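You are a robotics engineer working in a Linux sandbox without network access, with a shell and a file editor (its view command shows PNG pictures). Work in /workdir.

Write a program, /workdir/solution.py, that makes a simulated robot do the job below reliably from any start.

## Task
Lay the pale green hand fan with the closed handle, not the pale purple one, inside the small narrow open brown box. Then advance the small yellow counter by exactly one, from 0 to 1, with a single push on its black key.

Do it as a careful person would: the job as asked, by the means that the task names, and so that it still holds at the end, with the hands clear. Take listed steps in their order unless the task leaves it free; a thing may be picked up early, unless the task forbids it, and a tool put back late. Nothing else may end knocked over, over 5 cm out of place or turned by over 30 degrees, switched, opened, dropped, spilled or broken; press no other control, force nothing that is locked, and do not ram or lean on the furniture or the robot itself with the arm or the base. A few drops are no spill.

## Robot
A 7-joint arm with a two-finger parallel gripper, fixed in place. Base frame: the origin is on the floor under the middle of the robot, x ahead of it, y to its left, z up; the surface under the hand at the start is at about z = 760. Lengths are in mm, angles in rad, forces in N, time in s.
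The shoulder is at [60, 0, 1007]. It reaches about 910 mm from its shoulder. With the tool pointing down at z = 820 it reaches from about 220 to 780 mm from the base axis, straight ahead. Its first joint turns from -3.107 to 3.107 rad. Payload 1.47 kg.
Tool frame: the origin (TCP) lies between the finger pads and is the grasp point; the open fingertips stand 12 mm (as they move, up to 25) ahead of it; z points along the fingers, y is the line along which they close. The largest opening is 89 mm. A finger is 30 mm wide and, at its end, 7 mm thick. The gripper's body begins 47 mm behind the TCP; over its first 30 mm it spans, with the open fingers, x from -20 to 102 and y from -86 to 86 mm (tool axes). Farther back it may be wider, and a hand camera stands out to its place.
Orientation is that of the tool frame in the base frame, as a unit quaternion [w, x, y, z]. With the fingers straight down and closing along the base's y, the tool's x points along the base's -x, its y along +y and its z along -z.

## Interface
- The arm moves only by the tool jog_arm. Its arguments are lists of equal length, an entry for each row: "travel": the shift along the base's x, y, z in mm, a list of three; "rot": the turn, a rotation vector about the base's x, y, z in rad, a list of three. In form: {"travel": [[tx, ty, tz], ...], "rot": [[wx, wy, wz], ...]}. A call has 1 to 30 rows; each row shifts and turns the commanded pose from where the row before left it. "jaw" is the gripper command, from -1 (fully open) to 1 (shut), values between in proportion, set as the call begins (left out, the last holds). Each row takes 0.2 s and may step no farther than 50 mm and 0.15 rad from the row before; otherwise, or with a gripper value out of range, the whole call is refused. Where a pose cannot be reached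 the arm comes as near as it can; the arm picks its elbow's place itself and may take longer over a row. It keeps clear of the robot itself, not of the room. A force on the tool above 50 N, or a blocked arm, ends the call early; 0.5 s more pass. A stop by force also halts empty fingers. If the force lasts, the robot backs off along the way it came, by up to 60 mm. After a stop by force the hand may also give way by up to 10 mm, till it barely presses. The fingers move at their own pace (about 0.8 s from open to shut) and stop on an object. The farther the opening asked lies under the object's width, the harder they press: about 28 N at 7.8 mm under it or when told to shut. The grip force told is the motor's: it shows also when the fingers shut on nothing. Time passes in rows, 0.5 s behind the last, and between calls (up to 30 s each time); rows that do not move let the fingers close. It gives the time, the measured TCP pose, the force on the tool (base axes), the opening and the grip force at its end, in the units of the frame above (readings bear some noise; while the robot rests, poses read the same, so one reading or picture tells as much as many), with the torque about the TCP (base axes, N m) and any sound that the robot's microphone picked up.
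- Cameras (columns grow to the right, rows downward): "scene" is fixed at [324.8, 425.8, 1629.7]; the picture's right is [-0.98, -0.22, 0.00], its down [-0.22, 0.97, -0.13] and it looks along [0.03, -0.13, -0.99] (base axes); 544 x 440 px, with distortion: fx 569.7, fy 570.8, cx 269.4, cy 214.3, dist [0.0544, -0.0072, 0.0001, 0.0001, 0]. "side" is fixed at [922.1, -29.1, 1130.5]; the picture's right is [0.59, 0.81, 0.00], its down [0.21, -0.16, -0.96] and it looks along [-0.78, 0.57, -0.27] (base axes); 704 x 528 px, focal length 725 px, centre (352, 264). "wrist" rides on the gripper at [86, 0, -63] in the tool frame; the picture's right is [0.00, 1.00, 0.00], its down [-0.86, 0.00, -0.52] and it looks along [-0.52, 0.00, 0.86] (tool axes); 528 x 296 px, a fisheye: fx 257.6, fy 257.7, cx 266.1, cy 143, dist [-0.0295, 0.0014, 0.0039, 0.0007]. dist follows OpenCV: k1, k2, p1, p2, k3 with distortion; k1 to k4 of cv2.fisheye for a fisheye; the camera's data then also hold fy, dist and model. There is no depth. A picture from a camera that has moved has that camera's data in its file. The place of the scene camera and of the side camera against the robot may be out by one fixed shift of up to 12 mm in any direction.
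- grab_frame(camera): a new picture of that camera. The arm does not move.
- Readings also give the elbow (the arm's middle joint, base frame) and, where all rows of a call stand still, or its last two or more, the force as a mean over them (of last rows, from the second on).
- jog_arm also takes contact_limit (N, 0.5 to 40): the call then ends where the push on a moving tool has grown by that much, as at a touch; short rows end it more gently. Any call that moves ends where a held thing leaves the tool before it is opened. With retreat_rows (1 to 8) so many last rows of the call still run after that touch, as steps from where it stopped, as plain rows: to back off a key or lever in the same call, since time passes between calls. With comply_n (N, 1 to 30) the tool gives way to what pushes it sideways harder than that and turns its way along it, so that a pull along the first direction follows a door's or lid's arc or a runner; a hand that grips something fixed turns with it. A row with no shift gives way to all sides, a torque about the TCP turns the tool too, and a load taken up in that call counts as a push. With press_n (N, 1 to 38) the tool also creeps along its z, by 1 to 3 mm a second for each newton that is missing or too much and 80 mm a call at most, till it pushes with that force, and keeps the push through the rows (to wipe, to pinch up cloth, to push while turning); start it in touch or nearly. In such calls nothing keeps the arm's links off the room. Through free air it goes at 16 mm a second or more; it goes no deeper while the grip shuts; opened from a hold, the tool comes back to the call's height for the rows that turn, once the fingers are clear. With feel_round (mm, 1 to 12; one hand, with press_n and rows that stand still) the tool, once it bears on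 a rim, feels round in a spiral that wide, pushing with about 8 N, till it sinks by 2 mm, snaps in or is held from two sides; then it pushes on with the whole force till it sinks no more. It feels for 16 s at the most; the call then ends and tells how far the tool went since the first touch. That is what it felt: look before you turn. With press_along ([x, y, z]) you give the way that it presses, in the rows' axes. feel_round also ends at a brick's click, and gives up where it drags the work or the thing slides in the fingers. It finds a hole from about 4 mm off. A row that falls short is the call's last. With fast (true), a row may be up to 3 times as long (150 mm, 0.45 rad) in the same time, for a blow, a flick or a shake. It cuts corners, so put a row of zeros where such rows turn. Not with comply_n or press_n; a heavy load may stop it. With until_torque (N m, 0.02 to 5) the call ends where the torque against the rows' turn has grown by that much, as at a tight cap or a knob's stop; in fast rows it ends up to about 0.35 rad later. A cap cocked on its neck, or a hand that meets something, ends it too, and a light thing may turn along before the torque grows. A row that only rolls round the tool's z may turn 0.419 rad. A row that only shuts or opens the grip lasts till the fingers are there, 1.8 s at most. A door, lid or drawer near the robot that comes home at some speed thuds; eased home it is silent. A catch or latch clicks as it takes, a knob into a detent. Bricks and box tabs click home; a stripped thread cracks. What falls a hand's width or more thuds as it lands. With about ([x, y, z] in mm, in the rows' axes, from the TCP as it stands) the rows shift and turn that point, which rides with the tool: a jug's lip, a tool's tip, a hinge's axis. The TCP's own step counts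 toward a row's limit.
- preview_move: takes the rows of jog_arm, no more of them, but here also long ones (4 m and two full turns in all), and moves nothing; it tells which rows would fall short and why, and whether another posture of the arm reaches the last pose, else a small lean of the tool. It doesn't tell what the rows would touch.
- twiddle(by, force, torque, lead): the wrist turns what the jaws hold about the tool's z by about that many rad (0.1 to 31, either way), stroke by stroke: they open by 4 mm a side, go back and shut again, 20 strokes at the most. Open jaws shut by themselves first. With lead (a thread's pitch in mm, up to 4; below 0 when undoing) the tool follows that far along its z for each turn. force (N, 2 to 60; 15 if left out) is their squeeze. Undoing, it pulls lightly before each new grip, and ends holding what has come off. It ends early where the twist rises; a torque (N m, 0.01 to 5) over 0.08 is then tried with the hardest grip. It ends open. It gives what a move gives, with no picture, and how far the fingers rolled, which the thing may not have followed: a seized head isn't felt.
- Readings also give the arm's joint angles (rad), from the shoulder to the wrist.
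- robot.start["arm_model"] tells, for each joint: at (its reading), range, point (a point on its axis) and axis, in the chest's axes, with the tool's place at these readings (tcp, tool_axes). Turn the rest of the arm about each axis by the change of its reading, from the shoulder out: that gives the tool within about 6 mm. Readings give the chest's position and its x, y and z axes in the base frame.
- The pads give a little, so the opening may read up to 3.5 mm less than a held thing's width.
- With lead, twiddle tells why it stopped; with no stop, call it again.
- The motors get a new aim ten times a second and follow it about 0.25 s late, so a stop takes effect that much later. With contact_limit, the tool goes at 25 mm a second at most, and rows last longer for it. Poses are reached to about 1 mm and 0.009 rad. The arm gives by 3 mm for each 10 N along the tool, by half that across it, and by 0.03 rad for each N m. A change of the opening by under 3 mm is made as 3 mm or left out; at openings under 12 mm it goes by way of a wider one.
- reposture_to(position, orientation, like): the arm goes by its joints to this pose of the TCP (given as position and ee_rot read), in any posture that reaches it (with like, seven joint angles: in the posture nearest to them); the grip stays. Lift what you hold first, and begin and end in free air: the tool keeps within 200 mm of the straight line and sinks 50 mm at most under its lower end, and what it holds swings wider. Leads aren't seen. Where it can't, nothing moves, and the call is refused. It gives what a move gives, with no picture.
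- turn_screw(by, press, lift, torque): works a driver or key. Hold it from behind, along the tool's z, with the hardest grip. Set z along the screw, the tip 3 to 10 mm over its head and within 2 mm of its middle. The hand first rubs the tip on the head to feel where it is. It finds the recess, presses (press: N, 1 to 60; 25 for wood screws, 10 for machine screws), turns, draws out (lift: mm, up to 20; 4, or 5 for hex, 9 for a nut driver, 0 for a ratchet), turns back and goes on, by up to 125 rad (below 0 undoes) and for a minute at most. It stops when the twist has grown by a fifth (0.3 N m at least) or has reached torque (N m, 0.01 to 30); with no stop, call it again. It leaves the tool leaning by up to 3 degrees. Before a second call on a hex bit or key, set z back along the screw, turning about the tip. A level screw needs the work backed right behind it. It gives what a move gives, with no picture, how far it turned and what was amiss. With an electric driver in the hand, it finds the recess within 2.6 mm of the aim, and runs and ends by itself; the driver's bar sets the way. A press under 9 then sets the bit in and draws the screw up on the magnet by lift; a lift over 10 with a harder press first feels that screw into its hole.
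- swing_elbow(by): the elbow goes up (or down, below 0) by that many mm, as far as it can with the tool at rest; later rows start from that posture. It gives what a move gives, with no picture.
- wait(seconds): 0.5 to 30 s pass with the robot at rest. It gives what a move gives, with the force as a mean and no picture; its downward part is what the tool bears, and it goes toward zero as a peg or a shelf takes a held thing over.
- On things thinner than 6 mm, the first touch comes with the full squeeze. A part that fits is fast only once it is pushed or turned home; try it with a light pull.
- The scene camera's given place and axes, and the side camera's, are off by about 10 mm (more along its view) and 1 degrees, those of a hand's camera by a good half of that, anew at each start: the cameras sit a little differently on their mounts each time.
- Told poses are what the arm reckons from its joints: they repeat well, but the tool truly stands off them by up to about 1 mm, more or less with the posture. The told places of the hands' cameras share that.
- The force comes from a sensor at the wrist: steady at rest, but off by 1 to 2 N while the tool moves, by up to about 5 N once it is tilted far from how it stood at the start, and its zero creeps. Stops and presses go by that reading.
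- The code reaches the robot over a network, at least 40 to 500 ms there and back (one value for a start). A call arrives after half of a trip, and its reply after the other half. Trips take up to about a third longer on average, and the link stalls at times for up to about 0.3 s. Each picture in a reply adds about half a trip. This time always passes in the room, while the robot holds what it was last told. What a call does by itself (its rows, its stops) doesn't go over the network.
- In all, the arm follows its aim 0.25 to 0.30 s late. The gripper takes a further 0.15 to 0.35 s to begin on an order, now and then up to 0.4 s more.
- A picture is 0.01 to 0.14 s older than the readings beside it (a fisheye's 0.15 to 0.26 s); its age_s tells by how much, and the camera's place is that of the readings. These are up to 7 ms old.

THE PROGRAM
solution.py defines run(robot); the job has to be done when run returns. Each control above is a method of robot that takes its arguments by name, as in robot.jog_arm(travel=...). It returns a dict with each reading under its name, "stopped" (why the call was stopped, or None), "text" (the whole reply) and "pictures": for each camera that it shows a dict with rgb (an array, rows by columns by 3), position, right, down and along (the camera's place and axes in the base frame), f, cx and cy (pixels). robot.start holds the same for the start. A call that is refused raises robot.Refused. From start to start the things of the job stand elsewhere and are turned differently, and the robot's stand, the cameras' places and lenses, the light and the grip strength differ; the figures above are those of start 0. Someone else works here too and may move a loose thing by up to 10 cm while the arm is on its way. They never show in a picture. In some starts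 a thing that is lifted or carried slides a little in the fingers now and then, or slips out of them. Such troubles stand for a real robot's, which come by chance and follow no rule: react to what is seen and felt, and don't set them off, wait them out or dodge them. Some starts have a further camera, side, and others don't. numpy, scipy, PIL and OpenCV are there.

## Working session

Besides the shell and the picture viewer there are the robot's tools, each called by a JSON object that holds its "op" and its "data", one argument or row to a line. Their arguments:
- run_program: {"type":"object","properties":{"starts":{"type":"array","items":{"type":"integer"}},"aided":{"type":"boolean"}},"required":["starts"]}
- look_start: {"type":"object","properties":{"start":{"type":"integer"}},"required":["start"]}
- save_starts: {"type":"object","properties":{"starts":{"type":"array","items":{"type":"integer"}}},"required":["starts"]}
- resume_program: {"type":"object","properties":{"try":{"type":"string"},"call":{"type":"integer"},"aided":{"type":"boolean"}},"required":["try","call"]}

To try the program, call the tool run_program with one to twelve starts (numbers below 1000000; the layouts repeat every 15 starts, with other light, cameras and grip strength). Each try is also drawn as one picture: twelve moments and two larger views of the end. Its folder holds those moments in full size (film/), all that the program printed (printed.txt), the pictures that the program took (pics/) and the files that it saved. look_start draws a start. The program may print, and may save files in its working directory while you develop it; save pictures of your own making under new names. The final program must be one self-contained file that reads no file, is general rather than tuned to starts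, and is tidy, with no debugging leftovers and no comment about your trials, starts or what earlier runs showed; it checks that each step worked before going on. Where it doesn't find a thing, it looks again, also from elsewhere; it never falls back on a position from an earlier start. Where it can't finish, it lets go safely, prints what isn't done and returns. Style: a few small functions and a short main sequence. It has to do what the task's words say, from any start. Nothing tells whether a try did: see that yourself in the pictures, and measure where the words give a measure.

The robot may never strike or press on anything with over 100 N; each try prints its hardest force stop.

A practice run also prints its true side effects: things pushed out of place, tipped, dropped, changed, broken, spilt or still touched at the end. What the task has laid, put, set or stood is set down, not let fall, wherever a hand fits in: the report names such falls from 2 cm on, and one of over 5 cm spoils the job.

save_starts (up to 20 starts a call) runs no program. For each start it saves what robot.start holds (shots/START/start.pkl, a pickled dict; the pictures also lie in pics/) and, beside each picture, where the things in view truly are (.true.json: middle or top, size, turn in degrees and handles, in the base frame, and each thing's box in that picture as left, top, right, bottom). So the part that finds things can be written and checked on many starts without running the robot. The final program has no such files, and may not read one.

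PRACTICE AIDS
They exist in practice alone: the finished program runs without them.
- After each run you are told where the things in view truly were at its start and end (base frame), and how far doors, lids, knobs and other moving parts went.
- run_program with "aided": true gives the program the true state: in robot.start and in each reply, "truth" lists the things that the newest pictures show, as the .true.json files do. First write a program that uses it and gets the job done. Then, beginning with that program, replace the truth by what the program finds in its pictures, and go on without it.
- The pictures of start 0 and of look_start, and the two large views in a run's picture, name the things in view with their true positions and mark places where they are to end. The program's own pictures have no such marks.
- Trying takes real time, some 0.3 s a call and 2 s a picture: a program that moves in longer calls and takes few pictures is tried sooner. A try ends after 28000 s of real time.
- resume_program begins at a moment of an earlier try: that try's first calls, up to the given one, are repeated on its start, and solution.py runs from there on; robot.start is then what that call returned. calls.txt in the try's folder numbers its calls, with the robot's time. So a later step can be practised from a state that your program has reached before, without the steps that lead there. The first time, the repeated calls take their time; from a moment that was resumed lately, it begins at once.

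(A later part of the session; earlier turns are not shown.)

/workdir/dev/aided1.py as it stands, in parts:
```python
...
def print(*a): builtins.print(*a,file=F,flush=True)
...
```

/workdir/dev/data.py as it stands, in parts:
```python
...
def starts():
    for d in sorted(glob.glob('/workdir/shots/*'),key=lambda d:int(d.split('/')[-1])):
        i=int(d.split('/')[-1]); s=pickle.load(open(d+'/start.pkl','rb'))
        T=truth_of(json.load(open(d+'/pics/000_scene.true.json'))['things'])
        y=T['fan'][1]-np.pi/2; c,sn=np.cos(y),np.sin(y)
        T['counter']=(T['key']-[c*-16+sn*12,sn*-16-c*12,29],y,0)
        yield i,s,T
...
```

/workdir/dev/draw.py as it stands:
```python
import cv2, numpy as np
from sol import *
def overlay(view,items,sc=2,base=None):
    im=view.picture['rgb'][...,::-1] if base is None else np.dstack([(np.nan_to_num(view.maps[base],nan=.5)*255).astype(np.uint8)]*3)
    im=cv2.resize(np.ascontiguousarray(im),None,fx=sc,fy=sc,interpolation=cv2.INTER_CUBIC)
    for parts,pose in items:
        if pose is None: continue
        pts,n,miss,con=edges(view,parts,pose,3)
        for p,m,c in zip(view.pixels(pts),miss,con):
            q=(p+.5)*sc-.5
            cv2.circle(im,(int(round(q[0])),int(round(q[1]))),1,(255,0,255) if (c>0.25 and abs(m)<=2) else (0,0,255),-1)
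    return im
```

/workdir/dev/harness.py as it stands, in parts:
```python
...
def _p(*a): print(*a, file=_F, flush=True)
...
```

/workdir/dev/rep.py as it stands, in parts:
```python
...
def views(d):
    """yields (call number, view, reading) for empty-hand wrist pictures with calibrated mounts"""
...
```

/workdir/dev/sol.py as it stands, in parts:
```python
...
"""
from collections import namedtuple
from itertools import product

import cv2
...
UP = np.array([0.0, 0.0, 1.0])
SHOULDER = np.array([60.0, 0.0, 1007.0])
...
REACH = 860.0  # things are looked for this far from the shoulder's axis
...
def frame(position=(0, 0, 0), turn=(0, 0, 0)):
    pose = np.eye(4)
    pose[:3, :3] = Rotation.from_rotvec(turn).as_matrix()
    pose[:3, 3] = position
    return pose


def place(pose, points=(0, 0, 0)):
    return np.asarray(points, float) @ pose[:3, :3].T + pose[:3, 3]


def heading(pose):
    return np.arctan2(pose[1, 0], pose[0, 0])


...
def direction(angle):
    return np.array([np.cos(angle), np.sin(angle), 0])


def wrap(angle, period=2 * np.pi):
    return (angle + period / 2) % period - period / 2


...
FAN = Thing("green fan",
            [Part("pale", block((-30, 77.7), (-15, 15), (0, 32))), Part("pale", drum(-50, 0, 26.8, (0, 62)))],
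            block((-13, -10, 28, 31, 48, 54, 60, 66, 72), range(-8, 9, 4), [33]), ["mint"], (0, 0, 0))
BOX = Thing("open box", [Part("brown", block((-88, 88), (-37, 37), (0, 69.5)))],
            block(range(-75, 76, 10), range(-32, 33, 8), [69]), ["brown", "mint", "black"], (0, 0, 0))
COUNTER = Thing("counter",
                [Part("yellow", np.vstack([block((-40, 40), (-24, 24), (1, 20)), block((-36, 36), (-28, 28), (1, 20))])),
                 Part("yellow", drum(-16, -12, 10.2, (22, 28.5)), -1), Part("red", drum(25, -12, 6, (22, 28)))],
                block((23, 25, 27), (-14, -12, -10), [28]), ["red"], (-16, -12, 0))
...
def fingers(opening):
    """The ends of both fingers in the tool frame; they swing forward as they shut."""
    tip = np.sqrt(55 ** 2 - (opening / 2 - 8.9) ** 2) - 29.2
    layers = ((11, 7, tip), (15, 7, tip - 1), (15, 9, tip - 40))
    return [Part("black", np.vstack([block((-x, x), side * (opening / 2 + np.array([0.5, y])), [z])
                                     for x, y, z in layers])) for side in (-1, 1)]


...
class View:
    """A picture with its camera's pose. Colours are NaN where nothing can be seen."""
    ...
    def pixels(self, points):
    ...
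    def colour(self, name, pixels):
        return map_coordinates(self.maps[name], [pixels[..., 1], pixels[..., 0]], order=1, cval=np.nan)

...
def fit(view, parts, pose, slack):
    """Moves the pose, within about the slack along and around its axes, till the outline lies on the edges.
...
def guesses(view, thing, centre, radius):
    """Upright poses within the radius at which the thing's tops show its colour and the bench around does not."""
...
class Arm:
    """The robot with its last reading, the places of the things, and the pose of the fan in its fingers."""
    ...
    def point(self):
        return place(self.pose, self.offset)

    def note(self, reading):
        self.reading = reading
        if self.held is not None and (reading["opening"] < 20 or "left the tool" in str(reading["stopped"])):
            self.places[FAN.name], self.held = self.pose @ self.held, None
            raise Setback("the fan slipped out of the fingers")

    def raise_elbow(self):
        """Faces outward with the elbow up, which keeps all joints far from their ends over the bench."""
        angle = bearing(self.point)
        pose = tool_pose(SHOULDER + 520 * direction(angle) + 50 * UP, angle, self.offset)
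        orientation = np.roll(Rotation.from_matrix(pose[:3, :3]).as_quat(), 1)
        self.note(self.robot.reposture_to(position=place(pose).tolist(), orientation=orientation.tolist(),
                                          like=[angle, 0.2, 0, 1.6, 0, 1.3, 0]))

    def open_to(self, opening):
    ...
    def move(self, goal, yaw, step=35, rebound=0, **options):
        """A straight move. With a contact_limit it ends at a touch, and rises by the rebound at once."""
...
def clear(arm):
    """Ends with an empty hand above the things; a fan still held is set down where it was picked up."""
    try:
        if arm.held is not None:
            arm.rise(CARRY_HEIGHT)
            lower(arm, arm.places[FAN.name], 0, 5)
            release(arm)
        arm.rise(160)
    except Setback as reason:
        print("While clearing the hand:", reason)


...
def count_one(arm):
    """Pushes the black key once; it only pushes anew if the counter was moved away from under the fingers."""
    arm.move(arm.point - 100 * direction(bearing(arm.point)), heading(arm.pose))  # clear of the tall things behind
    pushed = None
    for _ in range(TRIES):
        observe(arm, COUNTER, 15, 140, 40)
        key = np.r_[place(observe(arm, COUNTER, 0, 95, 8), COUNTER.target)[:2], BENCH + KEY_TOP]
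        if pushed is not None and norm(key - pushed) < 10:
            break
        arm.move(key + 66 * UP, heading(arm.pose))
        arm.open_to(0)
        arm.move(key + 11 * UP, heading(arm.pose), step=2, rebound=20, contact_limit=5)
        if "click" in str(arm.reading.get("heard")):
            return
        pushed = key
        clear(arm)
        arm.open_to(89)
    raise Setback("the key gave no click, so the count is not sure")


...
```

```bash
cd /workdir/dev; cp sol.py sol_v2.py; python - <<'E'
s=open('sol.py').read()
def rep(a,b):
    global s
    assert s.count(a)==1,a
    s=s.replace(a,b)
rep('''from collections import namedtuple
''','''from collections import namedtuple
from contextlib import suppress
''')
rep('''        self.note(self.robot.reposture_to(position=place(pose).tolist(), orientation=orientation.tolist(),
                                          like=[angle, 0.2, 0, 1.6, 0, 1.3, 0]))
''','''        with suppress(self.robot.Refused):  # then the arm works on in the posture that it has
            self.note(self.robot.reposture_to(position=place(pose).tolist(), orientation=orientation.tolist(),
                                              like=[angle, 0.2, 0, 1.6, 0, 1.3, 0]))
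''')
rep('''    except Setback as reason:
        print("While clearing the hand:", reason)
''','''    except (Setback, arm.robot.Refused) as reason:
        print("While clearing the hand:", reason)
''')
rep('''    """Pushes the black key once; it only pushes anew if the counter was moved away from under the fingers."""
''','''    """Pushes the black key once. It only tries anew if the fingers cannot have reached the key."""
''')
rep('''        arm.move(key + 66 * UP, heading(arm.pose))
''','''        arm.move(key + 60 * UP, heading(arm.pose))
''')
rep('''        pushed = key
        clear(arm)
''','''        pushed = key if arm.point[2] < key[2] + 50 else None
        clear(arm)
''')
open('sol.py','w').write(s)
E
cat > perturb.py <<'E'

# ======== dev perturbations: the belief is put off as if the thing had been moved ========
_MODE = MODE_HERE
_rng = None
_obs, _init = observe, Arm.__init__
_done = set()
def _shift(pose, d, ang=None, turn=0.0):
    a = _rng.uniform(0, 2 * np.pi) if ang is None else ang
    _p('   PERTURB', d, round(float(np.degrees(a))))
    return frame(d * direction(a)) @ pose @ frame(turn=turn * UP)
def _init2(s, robot):
    global _rng
    _rng = np.random.default_rng(int(abs(robot.start['position'][0]) * 10))
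    _init(s, robot)
    if _MODE == 'none':
        s.places = {k: None for k in s.places}
Arm.__init__ = _init2
def observe(arm, thing, ahead, height, tolerance):
    key = (thing.name, height)
    first = key not in _done; _done.add(key)
    if _MODE == 'before' and first and arm.places[thing.name] is not None:
        arm.places[thing.name] = _shift(arm.places[thing.name], 100, turn=_rng.uniform(-.4, .4))
    p = _obs(arm, thing, ahead, height, tolerance)
    if _MODE == 'after' and first and tolerance == 8:
        if thing is FAN: p = _shift(p, 22, heading(p) + np.pi / 2)
        if thing is BOX: p = _shift(p, 25, heading(p) + _rng.choice([0, .5, 1, 1.5]) * np.pi)
        if thing is COUNTER: p = _shift(p, 50, heading(p) - np.pi / 2)
    return p
if _MODE == 'none':
    _loc2 = locate
    def locate(view, thing, near=None):
        if view.picture.get('model') != 'fisheye': return None
        return _loc2(view, thing, near)
E
(cat sol.py harness.py; sed "s/MODE_HERE/'before'/" perturb.py) > ../solution.py; python -c "import ast;ast.parse(open('/workdir/solution.py').read())"
```

```text
(no output)
```

{"op": "run_program", "data": {
  "starts": [1,4,7,12],
  "aided": true
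}}

```text
start 1: the program ran to its end; ended at 107 s after 67 calls; force stops 0; side effects: none; picture: runs/014_start1/film.png
truly, at the start (base frame, mm): finished fan middle [601.0, 389.0, 792.0], turned 45.0 degrees; fan box top [669.0, 198.0, 761.0], turned 51.0 degrees; count key middle [496.0, 548.0, 785.0], slid to -0.0 (shut 0.0, open 2.0); zero key middle [525.0, 519.0, 785.0], slid to -0.0 (shut 0.0, open 2.0); fan impeller middle [566.0, 354.0, 783.0], turned to 0.0 degrees (shut 0.0, open 360.0); tally counter middle [516.0, 545.0, 771.0], turned -45.0 degrees; wired board middle [56.0, 658.0, 783.0], turned -131.0 degrees
truly, at the end (base frame, mm): finished fan middle [667.0, 200.0, 796.0], turned -38.0 degrees; fan box top [669.0, 198.0, 761.0], turned 51.0 degrees; count key middle [496.0, 547.0, 785.0], slid to -0.0 (shut 0.0, open 2.0); zero key middle [525.0, 518.0, 785.0], slid to -0.0 (shut 0.0, open 2.0); tally counter middle [516.0, 544.0, 771.0], turned -45.0 degrees; air tester switch middle [605.0, 606.0, 811.0], turned to 0.0 degrees (shut 0.0, open 90.0); bare fan housing middle [256.0, 750.0, 792.0], turned 147.0 degrees; cooler plug middle [236.0, 766.0, 797.0], turned to -0.0 degrees (shut 0.0, open 170.0); battery plug middle [241.0, 773.0, 794.0], turned to -0.0 degrees (shut 0.0, open 170.0); fan impeller middle [627.0, 231.0, 787.0], turned to 4.6 degrees (shut 0.0, open 360.0); wired board middle [180.0, 718.0, 783.0], turned -57.0 degrees; wired fan middle [165.0, 741.0, 792.0], turned -57.0 degrees; fan box middle [669.0, 198.0, 795.0], turned 51.0 degrees; handle cover middle [689.0, 182.0, 793.0], turned -38.0 degrees; green fan power button middle [698.0, 176.0, 798.0], slid to -0.0 (shut 0.0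, open 1.0)
truly, parts that move: count key slides from 0 (shut) to 2 (open) mm: -0 at the start, -0 to -0 on the way, -0 at the end; zero key slides from 0 (shut) to 2 (open) mm: -0 at the start, -0 to -0 on the way, -0 at the end; fan impeller turns from 0 (shut) to 360 (open) degrees: 0 at the start, -0.3 to 6.4 on the way, 4.6 at the end; motor plug turns from 0 (shut) to 170 (open) degrees: -0 at the start, -0 to -0 on the way, -0 at the end; cooler plug turns from 0 (shut) to 170 (open) degrees: -0 at the start, -0 to -0 on the way, -0 at the end; air tester switch turns from 0 (shut) to 90 (open) degrees: 0 at the start, 0 to 0 on the way, 0 at the end; green fan power button slides from 0 (shut) to 1 (open) mm: -0 at the start, -0 to -0 on the way, -0 at the end; battery plug turns from 0 (shut) to 170 (open) degrees: -0 at the start, -0 to -0 on the way, -0 at the end

start 4: the program ran to its end; ended at 117 s after 69 calls; force stops 0; side effects: none; picture: runs/014_start4/film.png
truly, at the start (base frame, mm): finished fan middle [530.0, 389.0, 792.0], turned 45.0 degrees; fan box top [546.0, 143.0, 761.0], turned -84.0 degrees; count key middle [425.0, 547.0, 785.0], slid to -0.0 (shut 0.0, open 2.0); fan box middle [546.0, 143.0, 795.0], turned -84.0 degrees; fan impeller middle [495.0, 354.0, 783.0], turned to 0.0 degrees (shut 0.0, open 360.0)
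truly, at the end (base frame, mm): finished fan middle [547.0, 143.0, 796.0], turned 5.0 degrees; fan box top [546.0, 143.0, 761.0], turned -84.0 degrees; count key middle [426.0, 547.0, 785.0], slid to -0.0 (shut 0.0, open 2.0); zero key middle [455.0, 518.0, 785.0], slid to -0.0 (shut 0.0, open 2.0); tally counter middle [445.0, 545.0, 771.0], turned -45.0 degrees; air tester switch middle [534.0, 605.0, 811.0], turned to 0.0 degrees (shut 0.0, open 90.0); vane wheel middle [728.0, 559.0, 985.0], turned to 0.0 degrees (shut 0.0, open 360.0); bare fan housing middle [185.0, 750.0, 792.0], turned 147.0 degrees; cooler plug middle [165.0, 766.0, 797.0], turned to -0.0 degrees (shut 0.0, open 170.0); battery plug middle [170.0, 773.0, 794.0], turned to -0.0 degrees (shut 0.0, open 170.0); wired board middle [109.0, 718.0, 783.0], turned -57.0 degrees; wired fan middle [94.0, 741.0, 792.0], turned -57.0 degrees; fan box middle [546.0, 143.0, 795.0], turned -84.0 degrees; handle cover middle [575.0, 146.0, 793.0], turned 5.0 degrees; green fan power button middle [586.0, 147.0, 798.0], slid to -0.0 (shut 0.0, open 1.0)
truly, parts that move: count key slides from 0 (shut) to 2 (open) mm: -0 at the start, -0 to -0 on the way, -0 at the end; fan impeller turns from 0 (shut) to 360 (open) degrees: 0 at the start, 0 to 1.1 on the way, 1.1 at the end; green fan power button slides from 0 (shut) to 1 (open) mm: -0 at the start, -0 to -0 on the way, -0 at the end; zero key slides from 0 (shut) to 2 (open) mm: -0 at the start, -0 to -0 on the way, -0 at the end; vane wheel turns from 0 (shut) to 360 (open) degrees: 0 at the start, 0 to 0 on the way, 0 at the end; air tester switch turns from 0 (shut) to 90 (open) degrees: 0 at the start, 0 to 0 on the way, 0 at the end; purple fan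 power button slides from 0 (shut) to 1 (open) mm: -0 at the start, -0 to -0 on the way, -0 at the end; bench scale tare button slides from 0 (shut) to 2 (open) mm: -0 at the start, -0 to -0 on the way, -0 at the end

start 7: the program ran to its end; ended at 176 s after 104 calls; force stops 0; side effects: none; picture: runs/014_start7/film.png
truly, at the start (base frame, mm): finished fan middle [550.0, 150.0, 792.0], turned 0.0 degrees; fan box top [690.0, -79.0, 761.0], turned -77.0 degrees; count key middle [588.0, 336.0, 785.0], slid to -0.0 (shut 0.0, open 2.0); zero key middle [588.0, 295.0, 785.0], slid to -0.0 (shut 0.0, open 2.0); tally counter middle [600.0, 320.0, 771.0], turned -90.0 degrees; fan impeller middle [500.0, 150.0, 783.0], turned to 0.0 degrees (shut 0.0, open 360.0); handle cover middle [579.0, 150.0, 790.0], turned 0.0 degrees; green fan power button middle [589.0, 150.0, 794.0], slid to -0.0 (shut 0.0, open 1.0); air tester switch middle [706.0, 300.0, 811.0], turned to 0.0 degrees (shut 0.0, open 90.0); bare fan housing middle [562.0, 649.0, 792.0], turned 102.0 degrees; wired board middle [485.0, 681.0, 783.0], turned -102.0 degrees
truly, at the end (base frame, mm): finished fan middle [690.0, -79.0, 796.0], turned 13.0 degrees; fan box top [690.0, -79.0, 761.0], turned -77.0 degrees; count key middle [588.0, 336.0, 785.0], slid to -0.0 (shut 0.0, open 2.0); handle cover middle [718.0, -73.0, 793.0], turned 13.0 degrees; green fan power button middle [728.0, -70.0, 798.0], slid to -0.0 (shut 0.0, open 1.0); fan box middle [690.0, -79.0, 795.0], turned -77.0 degrees; fan impeller middle [641.0, -90.0, 787.0], turned to -2.4 degrees (shut 0.0, open 360.0); purple fan power button middle [671.0, -188.0, 794.0], slid to -0.0 (shut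 0.0, open 1.0); handle cover middle [681.0, -188.0, 790.0], turned -176.0 degrees; finished fan middle [710.0, -186.0, 792.0], turned -176.0 degrees; fan impeller middle [760.0, -182.0, 783.0], turned to -0.0 degrees (shut 0.0, open 360.0); vane wheel middle [810.0, 130.0, 985.0], turned to 0.0 degrees (shut 0.0, open 360.0); bench scale middle [690.0, -362.0, 769.0], turned -90.0 degrees; box lid middle [960.0, -250.0, 770.0], turned -90.0 degrees; bench scale tare button middle [604.0, -417.0, 779.0], slid to -0.0 (shut 0.0, open 2.0); air tester switch middle [706.0, 300.0, 811.0], turned to 0.0 degrees (shut 0.0, open 90.0)
truly, parts that move: count key slides from 0 (shut) to 2 (open) mm: -0 at the start, -0 to -0 on the way, -0 at the end; zero key slides from 0 (shut) to 2 (open) mm: -0 at the start, -0 to -0 on the way, -0 at the end; fan impeller turns from 0 (shut) to 360 (open) degrees: 0 at the start, -3.1 to 0.1 on the way, -2.4 at the end; green fan power button slides from 0 (shut) to 1 (open) mm: -0 at the start, -0 to -0 on the way, -0 at the end; air tester switch turns from 0 (shut) to 90 (open) degrees: 0 at the start, 0 to 0 on the way, 0 at the end; purple fan power button slides from 0 (shut) to 1 (open) mm: -0 at the start, -0 to -0 on the way, -0 at the end; bench scale tare button slides from 0 (shut) to 2 (open) mm: -0 at the start, -0 to -0 on the way, -0 at the end; vane wheel turns from 0 (shut) to 360 (open) degrees: 0 at the start, 0 to 0 on the way, 0 at the end
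Trying again: the open box was not found
Not done: lay the fan in the box; advance the counter (the open box could not be placed exactly).

start 12: the program ran to its end; ended at 103 s after 59 calls; force stops 0; side effects: none; picture: runs/014_start12/film.png
truly, at the start (base frame, mm): finished fan middle [601.0, 389.0, 792.0], turned 45.0 degrees; fan box top [707.0, 75.0, 761.0], turned -25.0 degrees; count key middle [496.0, 548.0, 785.0], slid to -0.0 (shut 0.0, open 2.0); wired board middle [56.0, 658.0, 783.0], turned -131.0 degrees; wired fan middle [73.0, 678.0, 792.0], turned -131.0 degrees; wired board middle [180.0, 718.0, 783.0], turned -57.0 degrees; zero key middle [525.0, 519.0, 785.0], slid to -0.0 (shut 0.0, open 2.0)
truly, at the end (base frame, mm): finished fan middle [708.0, 74.0, 796.0], turned 65.0 degrees; fan box top [708.0, 75.0, 761.0], turned -25.0 degrees; count key middle [496.0, 547.0, 785.0], slid to -0.0 (shut 0.0, open 2.0); zero key middle [525.0, 518.0, 785.0], slid to -0.0 (shut 0.0, open 2.0); tally counter middle [516.0, 545.0, 771.0], turned -45.0 degrees; air tester switch middle [605.0, 606.0, 811.0], turned to 0.0 degrees (shut 0.0, open 90.0); vane wheel middle [799.0, 559.0, 985.0], turned to 0.0 degrees (shut 0.0, open 360.0); bare fan housing middle [256.0, 750.0, 792.0], turned 147.0 degrees; cooler plug middle [236.0, 766.0, 797.0], turned to -0.0 degrees (shut 0.0, open 170.0); battery plug middle [241.0, 773.0, 794.0], turned to -0.0 degrees (shut 0.0, open 170.0); wired board middle [180.0, 718.0, 783.0], turned -57.0 degrees; wired fan middle [165.0, 741.0, 792.0], turned -57.0 degrees
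truly, parts that move: count key slides from 0 (shut) to 2 (open) mm: -0 at the start, -0 to -0 on the way, -0 at the end; zero key slides from 0 (shut) to 2 (open) mm: -0 at the start, -0 to -0 on the way, -0 at the end; fan impeller turns from 0 (shut) to 360 (open) degrees: 0 at the start, -2.8 to 0 on the way, -2.7 at the end; green fan power button slides from 0 (shut) to 1 (open) mm: -0 at the start, -0 to -0 on the way, -0 at the end; motor lead turns from 0 (shut) to 117 (open) degrees: -0 at the start, -0 to -0 on the way, -0 at the end; purple fan power button slides from 0 (shut) to 1 (open) mm: -0 at the start, -0 to -0 on the way, -0 at the end; bench scale tare button slides from 0 (shut) to 2 (open) mm: -0 at the start, -0 to -0 on the way, -0 at the end; vane wheel turns from 0 (shut) to 360 (open) degrees: 0 at the start, 0 to 0 on the way, 0 at the end
```

```bash
cd /workdir/runs; cut -c1-200 014_start7/trace.txt | grep -v "mount" | sed 's/pic wrist.*/pic wrist/; s/pic scene.*/pic scene/'
```

```text
start [('fan', [550.0, 150.0, 792.0], 0.0, 0), ('box', [690.0, -79.0, 761.0], -77.0), ('key', [588.0, 336.0, 785.0])]
   locate green fan ([534.1, 140.9, 761.0], -0.1) [0.76] all [1.0, 0.76, 0.59, 0.56, 0.47] 2.9
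   locate open box ([676.7, -91.9, 751.9], 12.4) [0.99] all [0.99, 0.99, 0.99, 0.99, 0.35] 2.0
   locate counter ([573.1, 327.8, 758.7], -90.2) [1.0] all [1.0, 0.85, 0.36, 0.24, 0.18] 1.5
1 reposture_to 0 {'position': [430.03, 365.35, 1057.0], 'orientation': [0.0, 0.93, 0.38, 0.0], 'like': [0.78, 0.2, 0.0, 1.6, 0.0, 1.3, 0.0]} 6.7 [430.0, 365.9, 1056.8] [0.1, 0.0, -0.1] 88.8 {}
2 jog_arm 1 {'jaw': -1.0} 7.7 [430.0, 365.8, 1056.9] [-0.1, -0.1, 0.0] 88.8 {}
   PERTURB 100 249
3 jog_arm 18 {} 12.0 [658.5, -178.5, 929.9] [0.5, 0.0, -0.2] 88.8 {}
5 pic wrist
   locate open box ([687.6, -76.6, 753.7], 13.0) [1.0] all [1.0, 1.0, 0.56, 0.56, 0.43] 0.4
6 jog_arm 4 {} 15.5 [707.7, -72.1, 930.1] [0.0, 0.7, 0.0] 88.8 {}
8 pic wrist
   locate open box ([689.0, -79.0, 755.6], 13.1) [1.0] all [1.0, 1.0, 1.0, 1.0, 0.58] 0.3
   PERTURB 100 225
9 jog_arm 8 {} 19.8 [483.3, 68.0, 920.6] [0.0, 0.0, 0.0] 88.8 {}
11 pic wrist
   locate green fan ([549.9, 150.8, 757.7], -0.3) [0.99] all [0.99, 0.54, 0.52, 0.46, 0.38] 0.5
12 jog_arm 4 {} 23.7 [569.8, 151.0, 919.6] [-0.5, 0.2, -0.2] 88.8 {}
14 pic wrist
   locate green fan ([550.9, 150.1, 759.0], -0.5) [0.98] all [0.98, 0.98, 0.98, 0.77, 0.5] 0.7
   PERTURB 100 78
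15 jog_arm 4 {} 27.4 [572.8, 247.6, 855.5] [0.1, 0.1, 0.2] 88.8 {}
17 pic wrist
   locate green fan ([550.5, 149.5, 759.2], -0.2) [0.97] all [0.97, 0.32, 0.31, 0.3, 0.22] 0.5
18 jog_arm 3 {} 30.8 [549.7, 150.0, 854.2] [-0.5, 0.4, -0.3] 88.8 {}
20 pic wrist
   locate green fan ([550.3, 149.9, 758.1], -0.4) [0.98] all [0.98, 0.98, 0.98, 0.62, 0.51] 0.6
21 jog_arm 1 {} 33.9 [549.9, 150.0, 855.5] [0.7, 0.1, -0.1] 88.8 {}
22 jog_arm 1 {'jaw': 0.01} 35.6 [550.2, 150.0, 855.5] [0.5, 0.1, -0.1] 43.9 {}
23 jog_arm 2 {'contact_limit': 6} 38.4 [550.3, 150.0, 805.5] [-0.1, -0.3, 0.2] 43.9 {}
24 jog_arm 1 {'jaw': 1.0} 40.5 [550.3, 150.1, 805.7] [-0.8, -0.8, 1.6] 28.8 {}
25 jog_arm 3 {} 41.9 [549.9, 149.3, 897.3] [-0.3, 0.4, -1.5] 28.8 {}
   PERTURB 100 356
26 jog_arm 10 {} 44.9 [800.2, -78.6, 899.2] [0.2, 0.2, -1.2] 28.8 {}
28 pic wrist
   held [-0.2, -0.1, 13.7] [0.1, 0.1, 0.0] [0.82, 0.81, 0.82]
   locate open box None [] all [0.27, 0.27, 0.02, 0.02] 0.1
30 pic scene
   locate open box None [] all [0.51, 0.51, 0.34, 0.34, 0.32] 0.8
31 jog_arm 1 {} 50.0 [800.5, -78.7, 899.2] [0.0, 0.0, -1.4] 28.8 {}
32 jog_arm 10 {} 53.6 [550.5, 150.5, 899.1] [-0.2, 0.0, -1.5] 28.8 {}
33 jog_arm 7 {'contact_limit': 5} 58.5 [551.4, 150.5, 805.5] [-0.8, -0.2, 1.7] 28.8 {'stopped': "stopped in row 7: the force on the tool changed by as much as was asked; the commanded pose now lies on
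34 jog_arm 1 {'jaw': 0.21} 60.7 [550.1, 149.7, 805.5] [-0.2, 0.0, 0.1] 34.3 {}
35 jog_arm 4 {} 62.3 [550.5, 149.8, 920.5] [0.1, 0.1, 0.0] 34.3 {}
36 jog_arm 1 {'jaw': -1.0} 64.0 [550.5, 150.0, 920.5] [-0.1, -0.1, -0.1] 88.8 {}
38 pic scene
   locate open box ([676.9, -91.9, 751.4], 12.5) [0.99] all [0.99, 0.99, 0.99, 0.99, 0.35] 0.9
39 jog_arm 8 {} 68.8 [696.6, -86.5, 929.7] [0.3, 0.6, -0.2] 88.8 {}
41 pic wrist
   locate open box ([689.7, -78.8, 756.1], 13.1) [1.0] all [1.0, 1.0, 0.63, 0.63, 0.63] 0.3
42 jog_arm 8 {} 73.1 [570.8, 150.3, 920.4] [-0.3, 0.1, -0.3] 88.8 {}
44 pic wrist
   locate green fan ([552.2, 151.1, 759.1], -0.3) [0.98] all [0.98, 0.98, 0.98, 0.98, 0.51] 0.5
45 jog_arm 2 {} 76.5 [552.2, 151.2, 855.0] [0.0, 0.1, 0.2] 88.8 {}
47 pic wrist
   locate green fan ([551.4, 150.5, 758.3], -0.3) [0.99] all [0.99, 0.99, 0.99, 0.55, 0.52] 0.5
48 jog_arm 1 {} 79.5 [551.2, 150.4, 854.9] [-0.1, 0.4, 0.2] 88.8 {}
49 jog_arm 1 {'jaw': 0.01} 81.1 [551.1, 150.3, 854.6] [-0.2, 0.3, 0.0] 43.9 {}
50 jog_arm 2 {'contact_limit': 6} 83.8 [551.6, 150.5, 804.3] [-0.5, 0.3, 0.0] 43.9 {}
51 jog_arm 1 {'jaw': 1.0} 85.9 [551.5, 150.4, 804.5] [-0.2, -0.3, 0.1] 29.3 {}
52 jog_arm 3 {} 87.5 [551.4, 150.9, 898.0] [0.0, 0.1, -1.0] 29.3 {}
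53 jog_arm 8 {} 90.0 [704.3, -75.6, 896.6] [0.2, 0.1, -1.2] 29.3 {}
55 pic wrist
   held [0.2, 0.1, 12.1] [0.5, -0.3, -0.0] [0.78, 0.78, 0.78]
   locate open box ([689.4, -79.1, 756.3], 12.8) [1.0] all [1.0, 1.0, 1.0, 1.0] 0.1
56 jog_arm 1 {} 92.7 [688.9, -79.0, 896.9] [-0.4, 0.2, -0.9] 29.3 {}
57 jog_arm 7 {'contact_limit': 3} 97.4 [690.1, -79.4, 809.9] [-1.2, 0.0, 0.8] 29.3 {'stopped': "stopped in row 7: the force on the tool changed by as much as was asked; the commanded pose now lies on 
58 jog_arm 1 {'jaw': 0.21} 98.8 [690.4, -79.3, 811.7] [2.0, -0.3, 3.1] 33.1 {}
59 jog_arm 4 {} 100.4 [689.5, -79.2, 917.5] [0.0, 0.3, -0.8] 34.3 {}
60 jog_arm 1 {'jaw': -1.0} 102.2 [689.8, -79.3, 918.4] [-0.4, 0.3, 0.3] 88.3 {}
61 jog_arm 1 {} 103.1 [708.7, -74.6, 929.2] [0.0, -0.1, -0.3] 88.3 {}
63 pic wrist
   locate open box None [] all [1.0, 1.0, 1.0, 1.0] 0.1
65 pic scene
   locate open box None [] all [0.17, 0.17] 0.6
66 jog_arm 18 {} 111.4 [467.4, -189.7, 1057.7] [-0.3, 0.3, -0.3] 88.3 {}
68 pic wrist
   locate open box None [] all [0.02, 0.02, 0.01, 0.01, 0.0] 0.8
70 pic scene
   locate open box ([676.8, -91.8, 751.6], 12.4) [0.99] all [0.99, 0.99, 0.99, 0.99, 0.31] 0.8
71 jog_arm 18 {} 120.7 [696.0, -87.4, 929.8] [0.1, 0.6, 0.0] 88.3 {}
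73 pic wrist
   locate open box None [] all [1.0, 1.0, 1.0, 1.0] 0.1
75 pic scene
   locate open box None [] all [0.22, 0.22] 0.6
76 jog_arm 18 {} 129.0 [467.2, -190.4, 1057.0] [-0.4, 0.3, -0.2] 88.3 {}
78 pic wrist
   locate open box None [] all [0.01, 0.01, 0.01, 0.01, 0.0] 0.9
80 pic scene
   locate open box ([677.0, -91.8, 751.3], 12.4) [0.99] all [0.99, 0.99, 0.99, 0.99, 0.31] 0.8
81 jog_arm 18 {} 138.2 [696.3, -87.4, 929.6] [0.3, 0.2, 0.3] 88.3 {}
83 pic wrist
   locate open box None [] all [1.0, 1.0, 1.0, 1.0] 0.1
85 pic scene
   locate open box None [] all [0.2, 0.2] 0.7
86 jog_arm 18 {} 146.6 [467.2, -190.0, 1057.1] [0.2, 0.0, -0.2] 88.3 {}
88 pic wrist
   locate open box None [] all [0.02, 0.02, 0.0, 0.0, 0.0] 0.9
90 pic scene
   locate open box ([677.0, -91.9, 751.3], 12.4) [0.99] all [0.99, 0.99, 0.99, 0.99, 0.31] 0.8
91 jog_arm 18 {} 155.8 [696.6, -87.2, 930.0] [-0.3, 0.0, 0.2] 88.3 {}
93 pic wrist
   locate open box None [] all [1.0, 1.0, 0.48, 0.48] 0.1
95 pic scene
   locate open box None [] all [0.2, 0.2] 0.6
96 jog_arm 18 {} 164.0 [467.2, -189.9, 1057.2] [-0.2, 0.4, 0.1] 88.3 {}
98 pic wrist
   locate open box None [] all [0.02, 0.02, 0.0, 0.0, 0.0] 0.8
100 pic scene
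   locate open box ([676.9, -91.8, 751.4], 12.4) [0.99] all [0.99, 0.99, 0.99, 0.99, 0.3] 0.8
101 jog_arm 18 {} 173.2 [695.7, -87.7, 929.4] [-0.2, -0.2, -0.3] 88.3 {}
103 pic wrist
   locate open box None [] all [1.0, 1.0, 0.48, 0.48] 0.1
104 jog_arm 1 {} 175.9 [696.0, -87.2, 929.6] [-0.1, 0.1, -0.2] 88.3 {}
```

```bash
cd /workdir/dev; cat rep.py; cat > t9.py <<'E'
import pickle,sys,numpy as np,cv2
from sol import *
s,L=pickle.load(open('/workdir/runs/014_start7/log.pkl','rb'))
p=L[62][2]['pictures']['wrist']; v=View(p)
rgb=p['rgb']
ims=[rgb]+[np.dstack([np.uint8(v.maps[c]*255)]*3) for c in ('brown','mint','pale')]
im=np.vstack([np.hstack(ims[:2]),np.hstack(ims[2:])])
cv2.imwrite('/tmp/a.png',cv2.resize(im[...,::-1],None,fx=1.4,fy=1.4))
E
python t9.py
```

```text
import pickle,glob
from sol import *
from draw import overlay; from mont import mont
np.set_printoptions(precision=2,suppress=True,linewidth=200)
class Fake:
    def wait(s,**k): return s.reading
    def grab_frame(s,camera): return s.pic
def views(d):
    """yields (call number, view, reading) for empty-hand wrist pictures with calibrated mounts"""
    s,L=pickle.load(open(glob.glob('/workdir/runs/'+d)[0]+'/log.pkl','rb'))
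    a=Arm.__new__(Arm); a.robot=Fake(); a.reading=s; a.held=None
    a.mount,a.mount_quality=inv(a.pose)@told_camera(s['pictures']['wrist']),.5
    for i,(n,k,g) in enumerate(L):
        if n=='grab_frame':
            a.robot.pic=g; yield i+1,a.look(k['camera']),a
        else: a.robot.reading=g
```

View /tmp/a.png

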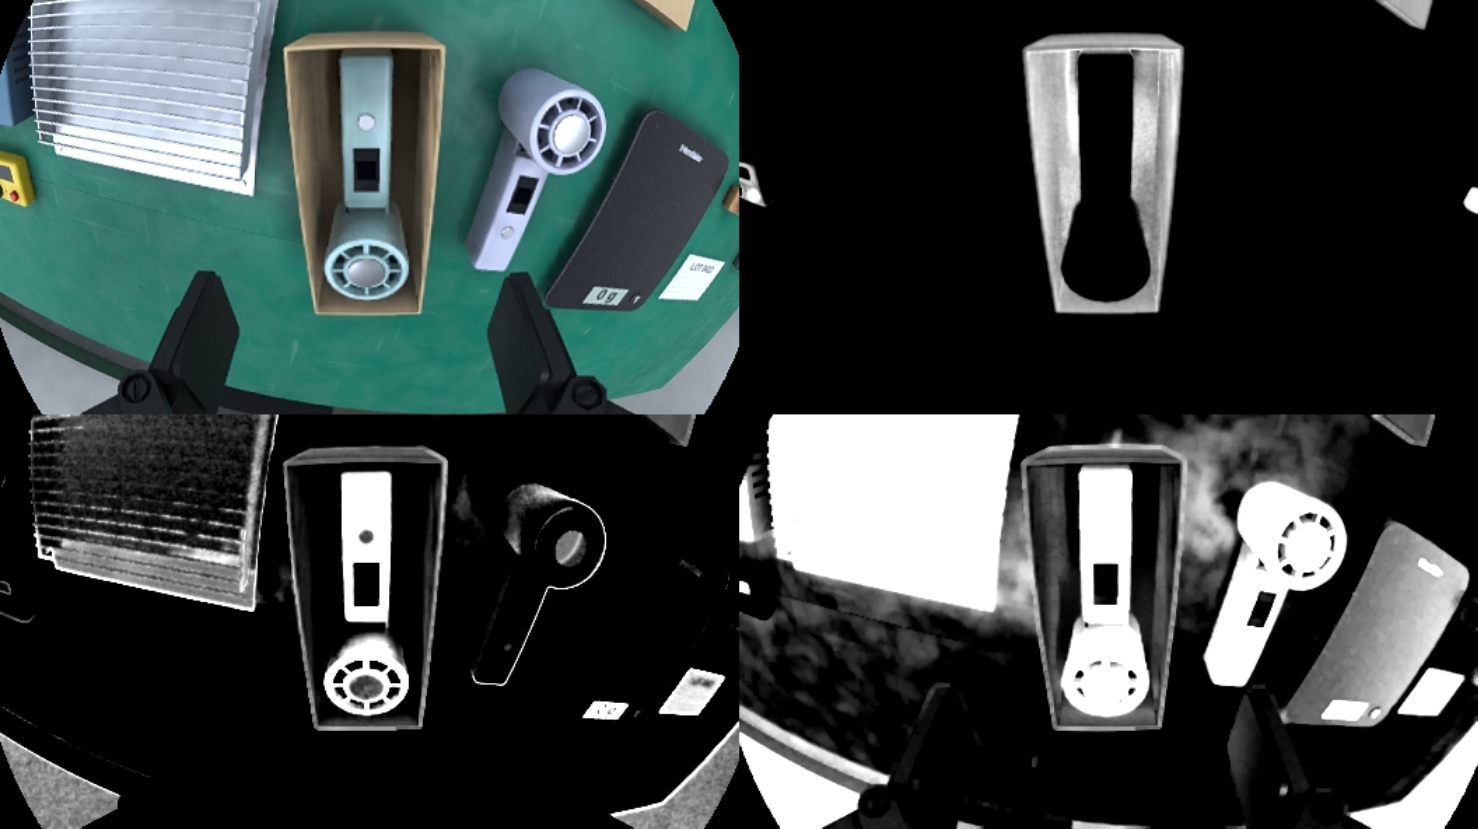

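```bash
cd /workdir/dev; cat data.py; cat t6.py; cat t8.py; ls ../shots | wc -l
```

```text
import pickle, json, glob, numpy as np, cv2
def truth_of(things):
    T={}
    f=[t for t in things if t['name']=='finished fan'][0]
    T['fan']=(np.array(f['centre'])-[0,0,32],np.radians(f['yaw']),f['tilt'])
    b=[t for t in things if 'top' in t][0]
    T['box']=(np.array(b['top'])-[0,0,1],np.radians(b['yaw']+90),0)
    k=[t for t in things if t['name']=='count key'][0]
    T['key']=np.array(k['centre'])+[0,0,4]
    c=[t for t in things if t['name']=='tally counter']
    if c: T['counter']=(np.array(c[0]['centre'])-[0,0,11],np.radians(c[0]['yaw']),0)
    return T
def starts():
    for d in sorted(glob.glob('/workdir/shots/*'),key=lambda d:int(d.split('/')[-1])):
        i=int(d.split('/')[-1]); s=pickle.load(open(d+'/start.pkl','rb'))
        T=truth_of(json.load(open(d+'/pics/000_scene.true.json'))['things'])
        y=T['fan'][1]-np.pi/2; c,sn=np.cos(y),np.sin(y)
        T['counter']=(T['key']-[c*-16+sn*12,sn*-16-c*12,29],y,0)
        yield i,s,T
def project(pic,P):
    A=np.array([pic['right'],pic['down'],pic['along']]); q=(np.asarray(P,float)-pic['position'])@A.T
    r=np.hypot(q[...,0],q[...,1])+1e-9; d=pic.get('dist',[0,0,0,0])
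    if pic.get('model')=='fisheye':
        t=np.arctan2(r,q[...,2]); g=t*(1+d[0]*t**2+d[1]*t**4+d[2]*t**6+d[3]*t**8)
    else:
        t=r/q[...,2]; g=t*(1+d[0]*t**2+d[1]*t**4)
    return q[...,:2]*(g/r)[...,None]*[pic['f'],pic.get('fy',pic['f'])]+[pic['cx'],pic['cy']]
def ortho(pic,c,yaw,z,w,h,res):
    u,v=np.meshgrid((np.arange(int(w/res))-w/res/2+.5)*res,-(np.arange(int(h/res))-h/res/2+.5)*res)
    P=np.stack([c[0]+u*np.cos(yaw)-v*np.sin(yaw),c[1]+u*np.sin(yaw)+v*np.cos(yaw),u*0+z],-1)
    m=project(pic,P).astype(np.float32)
    return cv2.remap(pic['rgb'],m[...,0],m[...,1],cv2.INTER_LINEAR)
def logs(pat='00[56]_*'):
    for d in sorted(glob.glob('/workdir/runs/'+pat)):
        try: s,L=pickle.load(open(d+'/log.pkl','rb'))
        except FileNotFoundError: continue
        yield d.split('/')[-1],s,L
def logs(pat='00[56]_*'):
    for d in sorted(glob.glob('/workdir/runs/'+pat)):
        try: s,L=pickle.load(open(d+'/log.pkl','rb'))
        except FileNotFoundError: continue
        known={}
        def upd(things):
            for t in things:
                n=t['name']+('T' if 'top' in t else '')
                if n=='finished fan' and t is not things[0]: continue
                if n=='finished fan' and n in known and t['tilt']==0 and abs(t['yaw']-known[n]['yaw'])>100 and t['centre'][2]==792: continue
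                known[n]=t
        upd(s.get('truth',[]))
        for tag,c,g,st in L:
            upd(st.get('truth',[])) if st is not s else 0; upd(g.get('truth',[])); g['truth']=list(known.values())
        yield d.split('/')[-1],s,L
from data import starts
from sol import *
import time,pickle,sol
from multiprocessing import Pool
cv2.setNumThreads(1)
def one(a):
    i,s,T=a; out=[]
    v=View(s['pictures']['scene'])
    for o,th in dict(fan=FAN,box=BOX,counter=COUNTER).items():
        P=locate(v,th)
        if P is None: out.append((i,o,999,0,0,0)); continue
        d=norm(P[:2,3]-T[o][0][:2]); dy=np.degrees(wrap(heading(P)-T[o][1],np.pi if o=='box' else 2*np.pi))
        out.append((i,o,d,dy,fit(v,th.parts,P,(20,20,3,.002,.002,.3))[1],np.nanmean(np.max([v.colour(c,v.pixels(place(P,th.spots))) for c in th.marks],0))))
    return out
t=time.time()
with Pool(2) as p: R=sum(p.map(one,list(starts())),[])
print(time.time()-t)
for o in('fan','box','counter'):
    A=np.array([r[2:] for r in R if r[1]==o]); print(o,np.percentile(abs(A),[0,5,50,95,100],axis=0).round(2).T.tolist())
print([r for r in R if r[2]>45 or abs(r[3])>4])
from rep import *
# every wrist picture: locate fan w/o a good prior
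for d in sorted(glob.glob('/workdir/runs/01[12]*')):
    out=[]
    for i,v,a in views(d.split('/')[-1]):
        if a.reading['opening']>80 and a.point[2]>890 and len(out)<9:
            near=frame(a.point+[40,30,0],1.0*UP)
            P=locate(v,FAN,near); out.append('-' if P is None else '%.2f'%fit(v,FAN.parts,P,(20,20,3,.002,.002,.3))[1])
    print(d[-3:],*out)
95
```

```bash
cd /workdir/dev; cat > t10.py <<'E'
# all candidates (quality>0.45) in all pictures with their mark values, labelled by truth
from data import starts
from rep import *
import json,re,time
from multiprocessing import Pool
cv2.setNumThreads(1)
TH=dict(fan=FAN,box=BOX,counter=COUNTER)
def cands(view,thing,st):
    for start,turn in product(st,(0,np.pi)):
        pose,q=fit(view,thing.parts,start@frame(turn=turn*UP),(20,20,3,.002,.002,.3))
        if q>.5:
            px=view.pixels(place(pose,thing.spots))
            yield pose,q,{c:view.colour(c,px) for c in view.maps}
def scene(a):
    i,s,T=a; out=[]; v=View(s['pictures']['scene'])
    for o,th in TH.items():
        for P,q,m in cands(v,th,list(guesses(v,th,SHOULDER,REACH))):
            ok=norm(P[:2,3]-T[o][0][:2])<45 and abs(wrap(heading(P)-T[o][1],np.pi if o=='box' else 2*np.pi))<.2
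            out.append(('s%d'%i,o,ok,q,m,P))
    return out
def wrist(d):
    out=[]; name=d.split('/')[-1]
    tr=open(d+'/trace.txt').read()
    # truth from the program's own good fits
    known={'fan':[],'box':[],'counter':[]}
    for m in re.finditer(r'locate (green fan|open box|counter) \((\[.*?\]), (.*?)\) \[(.*?)\]',tr):
        known[m[1].split()[-1]].append((np.array(eval(m[2])),np.radians(float(m[3]))))
    for i,v,a in views(name):
        if v.picture.get('model')!='fisheye' or a.reading['opening']<80: continue
        for o,th in TH.items():
            for P,q,m in cands(v,th,list(guesses(v,th,a.point,240))):
                ok=any(norm(place(P,th.target)[:2]-p[:2])<14 and abs(wrap(heading(P)-y,np.pi if o=='box' else 2*np.pi))<.2 for p,y in known[o])
                out.append(('w%s:%d'%(name,i),o,ok,q,m,P))
    return out
t=time.time()
with Pool(2) as p:
    R=sum(p.map(scene,list(starts())),[]); print(time.time()-t,flush=True)
    R+=sum(p.map(wrist,sorted(glob.glob('/workdir/runs/01[134]_*'))+['/workdir/runs/012_start%d'%k for k in (100,106,107,108,109,111)],chunksize=1),[])
pickle.dump(R,open('/tmp/cands.pkl','wb')); print(time.time()-t)
E
OMP_NUM_THREADS=1 OPENBLAS_NUM_THREADS=1 python t10.py
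```

```text
115.48763418197632
212.0240831375122
```

```bash
cd /workdir/dev; cat > t11.py <<'E'
import pickle,numpy as np
from sol import *
R=pickle.load(open('/tmp/cands.pkl','rb')); TH=dict(fan=FAN,box=BOX,counter=COUNTER)
np.set_printoptions(precision=2,suppress=True,linewidth=200)
import warnings; warnings.simplefilter('ignore')
for o,th in TH.items():
  for cam in 'sw':
    for ok in (True,False):
        rows=[r for r in R if r[1]==o and r[0][0]==cam and r[2]==ok and r[3]>.6]
        if not rows: print(o,cam,ok,'none'); continue
        M=[np.max([r[4][c] for c in th.marks],0) for r in rows]
        good=[np.isfinite(m).sum()>=4 for m in M]
        rows=[r for r,g in zip(rows,good) if g]; M=[m for m,g in zip(M,good) if g]
        if not rows: continue
        den=[len(m) if cam=='s' else np.isfinite(m).sum() for m in M]
        mean=np.array([np.nansum(m)/d for m,d in zip(M,den)]); sh=np.array([(m>.5).sum()/d for m,d in zip(M,den)]); sh3=np.array([(m>.35).sum()/d for m,d in zip(M,den)])
        k=np.argsort(mean if ok else -mean)
        seen=set(); ex=[]
        for j in k:
            if rows[j][0] not in seen and len(ex)<7: seen.add(rows[j][0]); ex.append('%s q%.2f m%.2f s%.2f/%.2f @%s'%(rows[j][0].replace('_start','_'),rows[j][3],mean[j],sh[j],sh3[j],np.round(rows[j][5][:2,3]).astype(int)))
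        print(o,cam,ok,len(rows),'qmax %.2f'%max(r[3] for r in rows)); print('     '+'\n     '.join(ex))
E
python t11.py
```

```text
fan s True 95 qmax 1.00
     s72 q0.73 m0.96 s0.98/1.00 @[630 388]
     s91 q0.74 m0.99 s1.00/1.00 @[596 409]
     s14 q0.85 m0.99 s1.00/1.00 @[572 443]
     s13 q0.72 m1.00 s1.00/1.00 @[476 429]
     s28 q0.81 m1.00 s1.00/1.00 @[497 419]
     s32 q0.84 m1.00 s1.00/1.00 @[555 342]
     s62 q0.79 m1.00 s1.00/1.00 @[554 347]
fan s False 168 qmax 1.00
     s83 q0.82 m0.77 s1.00/1.00 @[ 402 -479]
     s89 q0.64 m0.75 s0.76/0.82 @[552 403]
     s29 q0.66 m0.74 s0.80/0.84 @[157 761]
     s44 q0.69 m0.73 s0.76/0.78 @[  9 696]
     s87 q0.62 m0.70 s0.73/0.84 @[197 743]
     s43 q0.62 m0.70 s0.73/0.82 @[492 407]
     s65 q0.69 m0.68 s0.71/0.76 @[212 727]
fan w True 183 qmax 1.00
     w012_108:5 q0.75 m0.96 s0.96/0.96 @[602 392]
     w013_113:30 q0.99 m0.97 s1.00/1.00 @[716  32]
     w013_118:30 q1.00 m0.98 s1.00/1.00 @[629 301]
     w013_118:27 q1.00 m0.99 s1.00/1.00 @[629 301]
     w014_4:39 q0.95 m0.99 s1.00/1.00 @[542 142]
     w012_109:25 q0.76 m0.99 s1.00/1.00 @[537 141]
     w013_113:27 q0.99 m0.99 s1.00/1.00 @[716  32]
fan w False 86 qmax 1.00
     w014_7:83 q1.00 m1.00 s1.00/1.00 @[690 -79]
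     w014_7:73 q1.00 m1.00 s1.00/1.00 @[690 -79]
     w014_7:63 q0.99 m1.00 s1.00/1.00 @[687 -79]
     w014_7:93 q1.00 m1.00 s1.00/1.00 @[689 -79]
     w014_7:103 q1.00 m1.00 s1.00/1.00 @[690 -79]
     w014_1:8 q0.73 m0.96 s1.00/1.00 @[605 385]
     w012_106:30 q0.69 m0.94 s0.94/0.94 @[492 770]
box s True 394 qmax 1.00
     s0 q0.75 m0.91 s0.92/0.94 @[374 410]
     s23 q0.96 m0.94 s0.94/0.99 @[698  21]
     s11 q0.63 m0.97 s0.99/1.00 @[723 207]
     s42 q1.00 m0.97 s1.00/1.00 @[697  76]
     s78 q0.85 m0.98 s0.99/1.00 @[469 298]
     s91 q0.62 m0.98 s0.99/1.00 @[664 218]
     s39 q0.97 m0.99 s1.00/1.00 @[675 269]
box s False 8 qmax 0.66
     s84 q0.66 m0.85 s0.85/0.85 @[709 227]
     s62 q0.60 m0.84 s0.92/0.97 @[160 251]
     s47 q0.64 m0.82 s0.84/0.90 @[170 265]
     s1 q0.63 m0.67 s0.87/0.87 @[141 463]
box w True 306 qmax 1.00
     w014_7:73 q1.00 m0.74 s0.83/0.90 @[690 -79]
     w014_7:103 q1.00 m0.74 s0.83/0.90 @[690 -79]
     w014_7:83 q1.00 m0.74 s0.84/0.89 @[690 -79]
     w014_7:63 q1.00 m0.74 s0.83/0.88 @[690 -79]
     w014_7:93 q1.00 m0.74 s0.85/0.90 @[690 -79]
     w014_7:88 q0.99 m0.77 s0.87/0.91 @[697 -77]
     w014_7:98 q0.99 m0.78 s0.88/0.89 @[697 -77]
box w False 20 qmax 0.67
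     w013_102:5 q0.67 m1.00 s1.00/1.00 @[722 105]
     w013_115:11 q0.61 m1.00 s1.00/1.00 @[739 197]
     w014_7:41 q0.62 m0.96 s0.99/0.99 @[759 -63]
     w014_1:8 q0.61 m0.85 s0.85/0.85 @[715 160]
     w013_118:30 q0.62 m0.84 s0.84/0.87 @[691 293]
     w013_118:27 q0.62 m0.83 s0.84/0.85 @[689 294]
     w013_112:30 q0.62 m0.82 s0.82/0.84 @[726 -70]
counter s True 95 qmax 1.00
     s42 q1.00 m0.84 s1.00/1.00 @[502 553]
     s89 q1.00 m0.84 s1.00/1.00 @[464 554]
     s92 q0.99 m0.86 s1.00/1.00 @[482 513]
     s8 q1.00 m0.86 s1.00/1.00 @[380 514]
     s62 q1.00 m0.87 s1.00/1.00 @[468 499]
     s11 q0.97 m0.88 s1.00/1.00 @[470 487]
     s34 q0.95 m0.89 s1.00/1.00 @[456 555]
counter s False 95 qmax 0.87
     s1 q0.81 m0.01 s0.00/0.00 @[521 552]
     s51 q0.82 m0.00 s0.00/0.00 @[465 555]
     s68 q0.86 m0.00 s0.00/0.00 @[381 485]
     s25 q0.85 m0.00 s0.00/0.00 @[508 542]
     s52 q0.82 m0.00 s0.00/0.00 @[617 318]
     s83 q0.82 m0.00 s0.00/0.00 @[417 494]
     s44 q0.79 m0.00 s0.00/0.00 @[460 559]
counter w True 101 qmax 1.00
     w012_106:8 q0.85 m0.65 s0.89/1.00 @[509 547]
     w011_14:7 q0.92 m0.69 s1.00/1.00 @[478 583]
     w011_14:10 q0.81 m0.85 s1.00/1.00 @[478 584]
     w013_114:11 q0.90 m0.85 s1.00/1.00 @[407 584]
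     w014_1:49 q0.95 m0.87 s1.00/1.00 @[514 543]
     w012_107:8 q0.91 m0.89 s1.00/1.00 @[477 512]
     w013_114:27 q0.90 m0.90 s1.00/1.00 @[407 584]
counter w False 113 qmax 0.96
     w014_7:20 q0.87 m0.99 s1.00/1.00 @[600 327]
     w014_7:47 q0.85 m0.98 s1.00/1.00 @[599 326]
     w014_7:14 q0.96 m0.98 s1.00/1.00 @[600 326]
     w014_7:44 q0.96 m0.97 s1.00/1.00 @[599 326]
     w014_7:17 q0.93 m0.72 s1.00/1.00 @[599 322]
     w011_0:7 q0.76 m0.00 s0.00/0.00 @[441 546]
     w011_0:29 q0.73 m0.00 s0.00/0.00 @[444 543]
```

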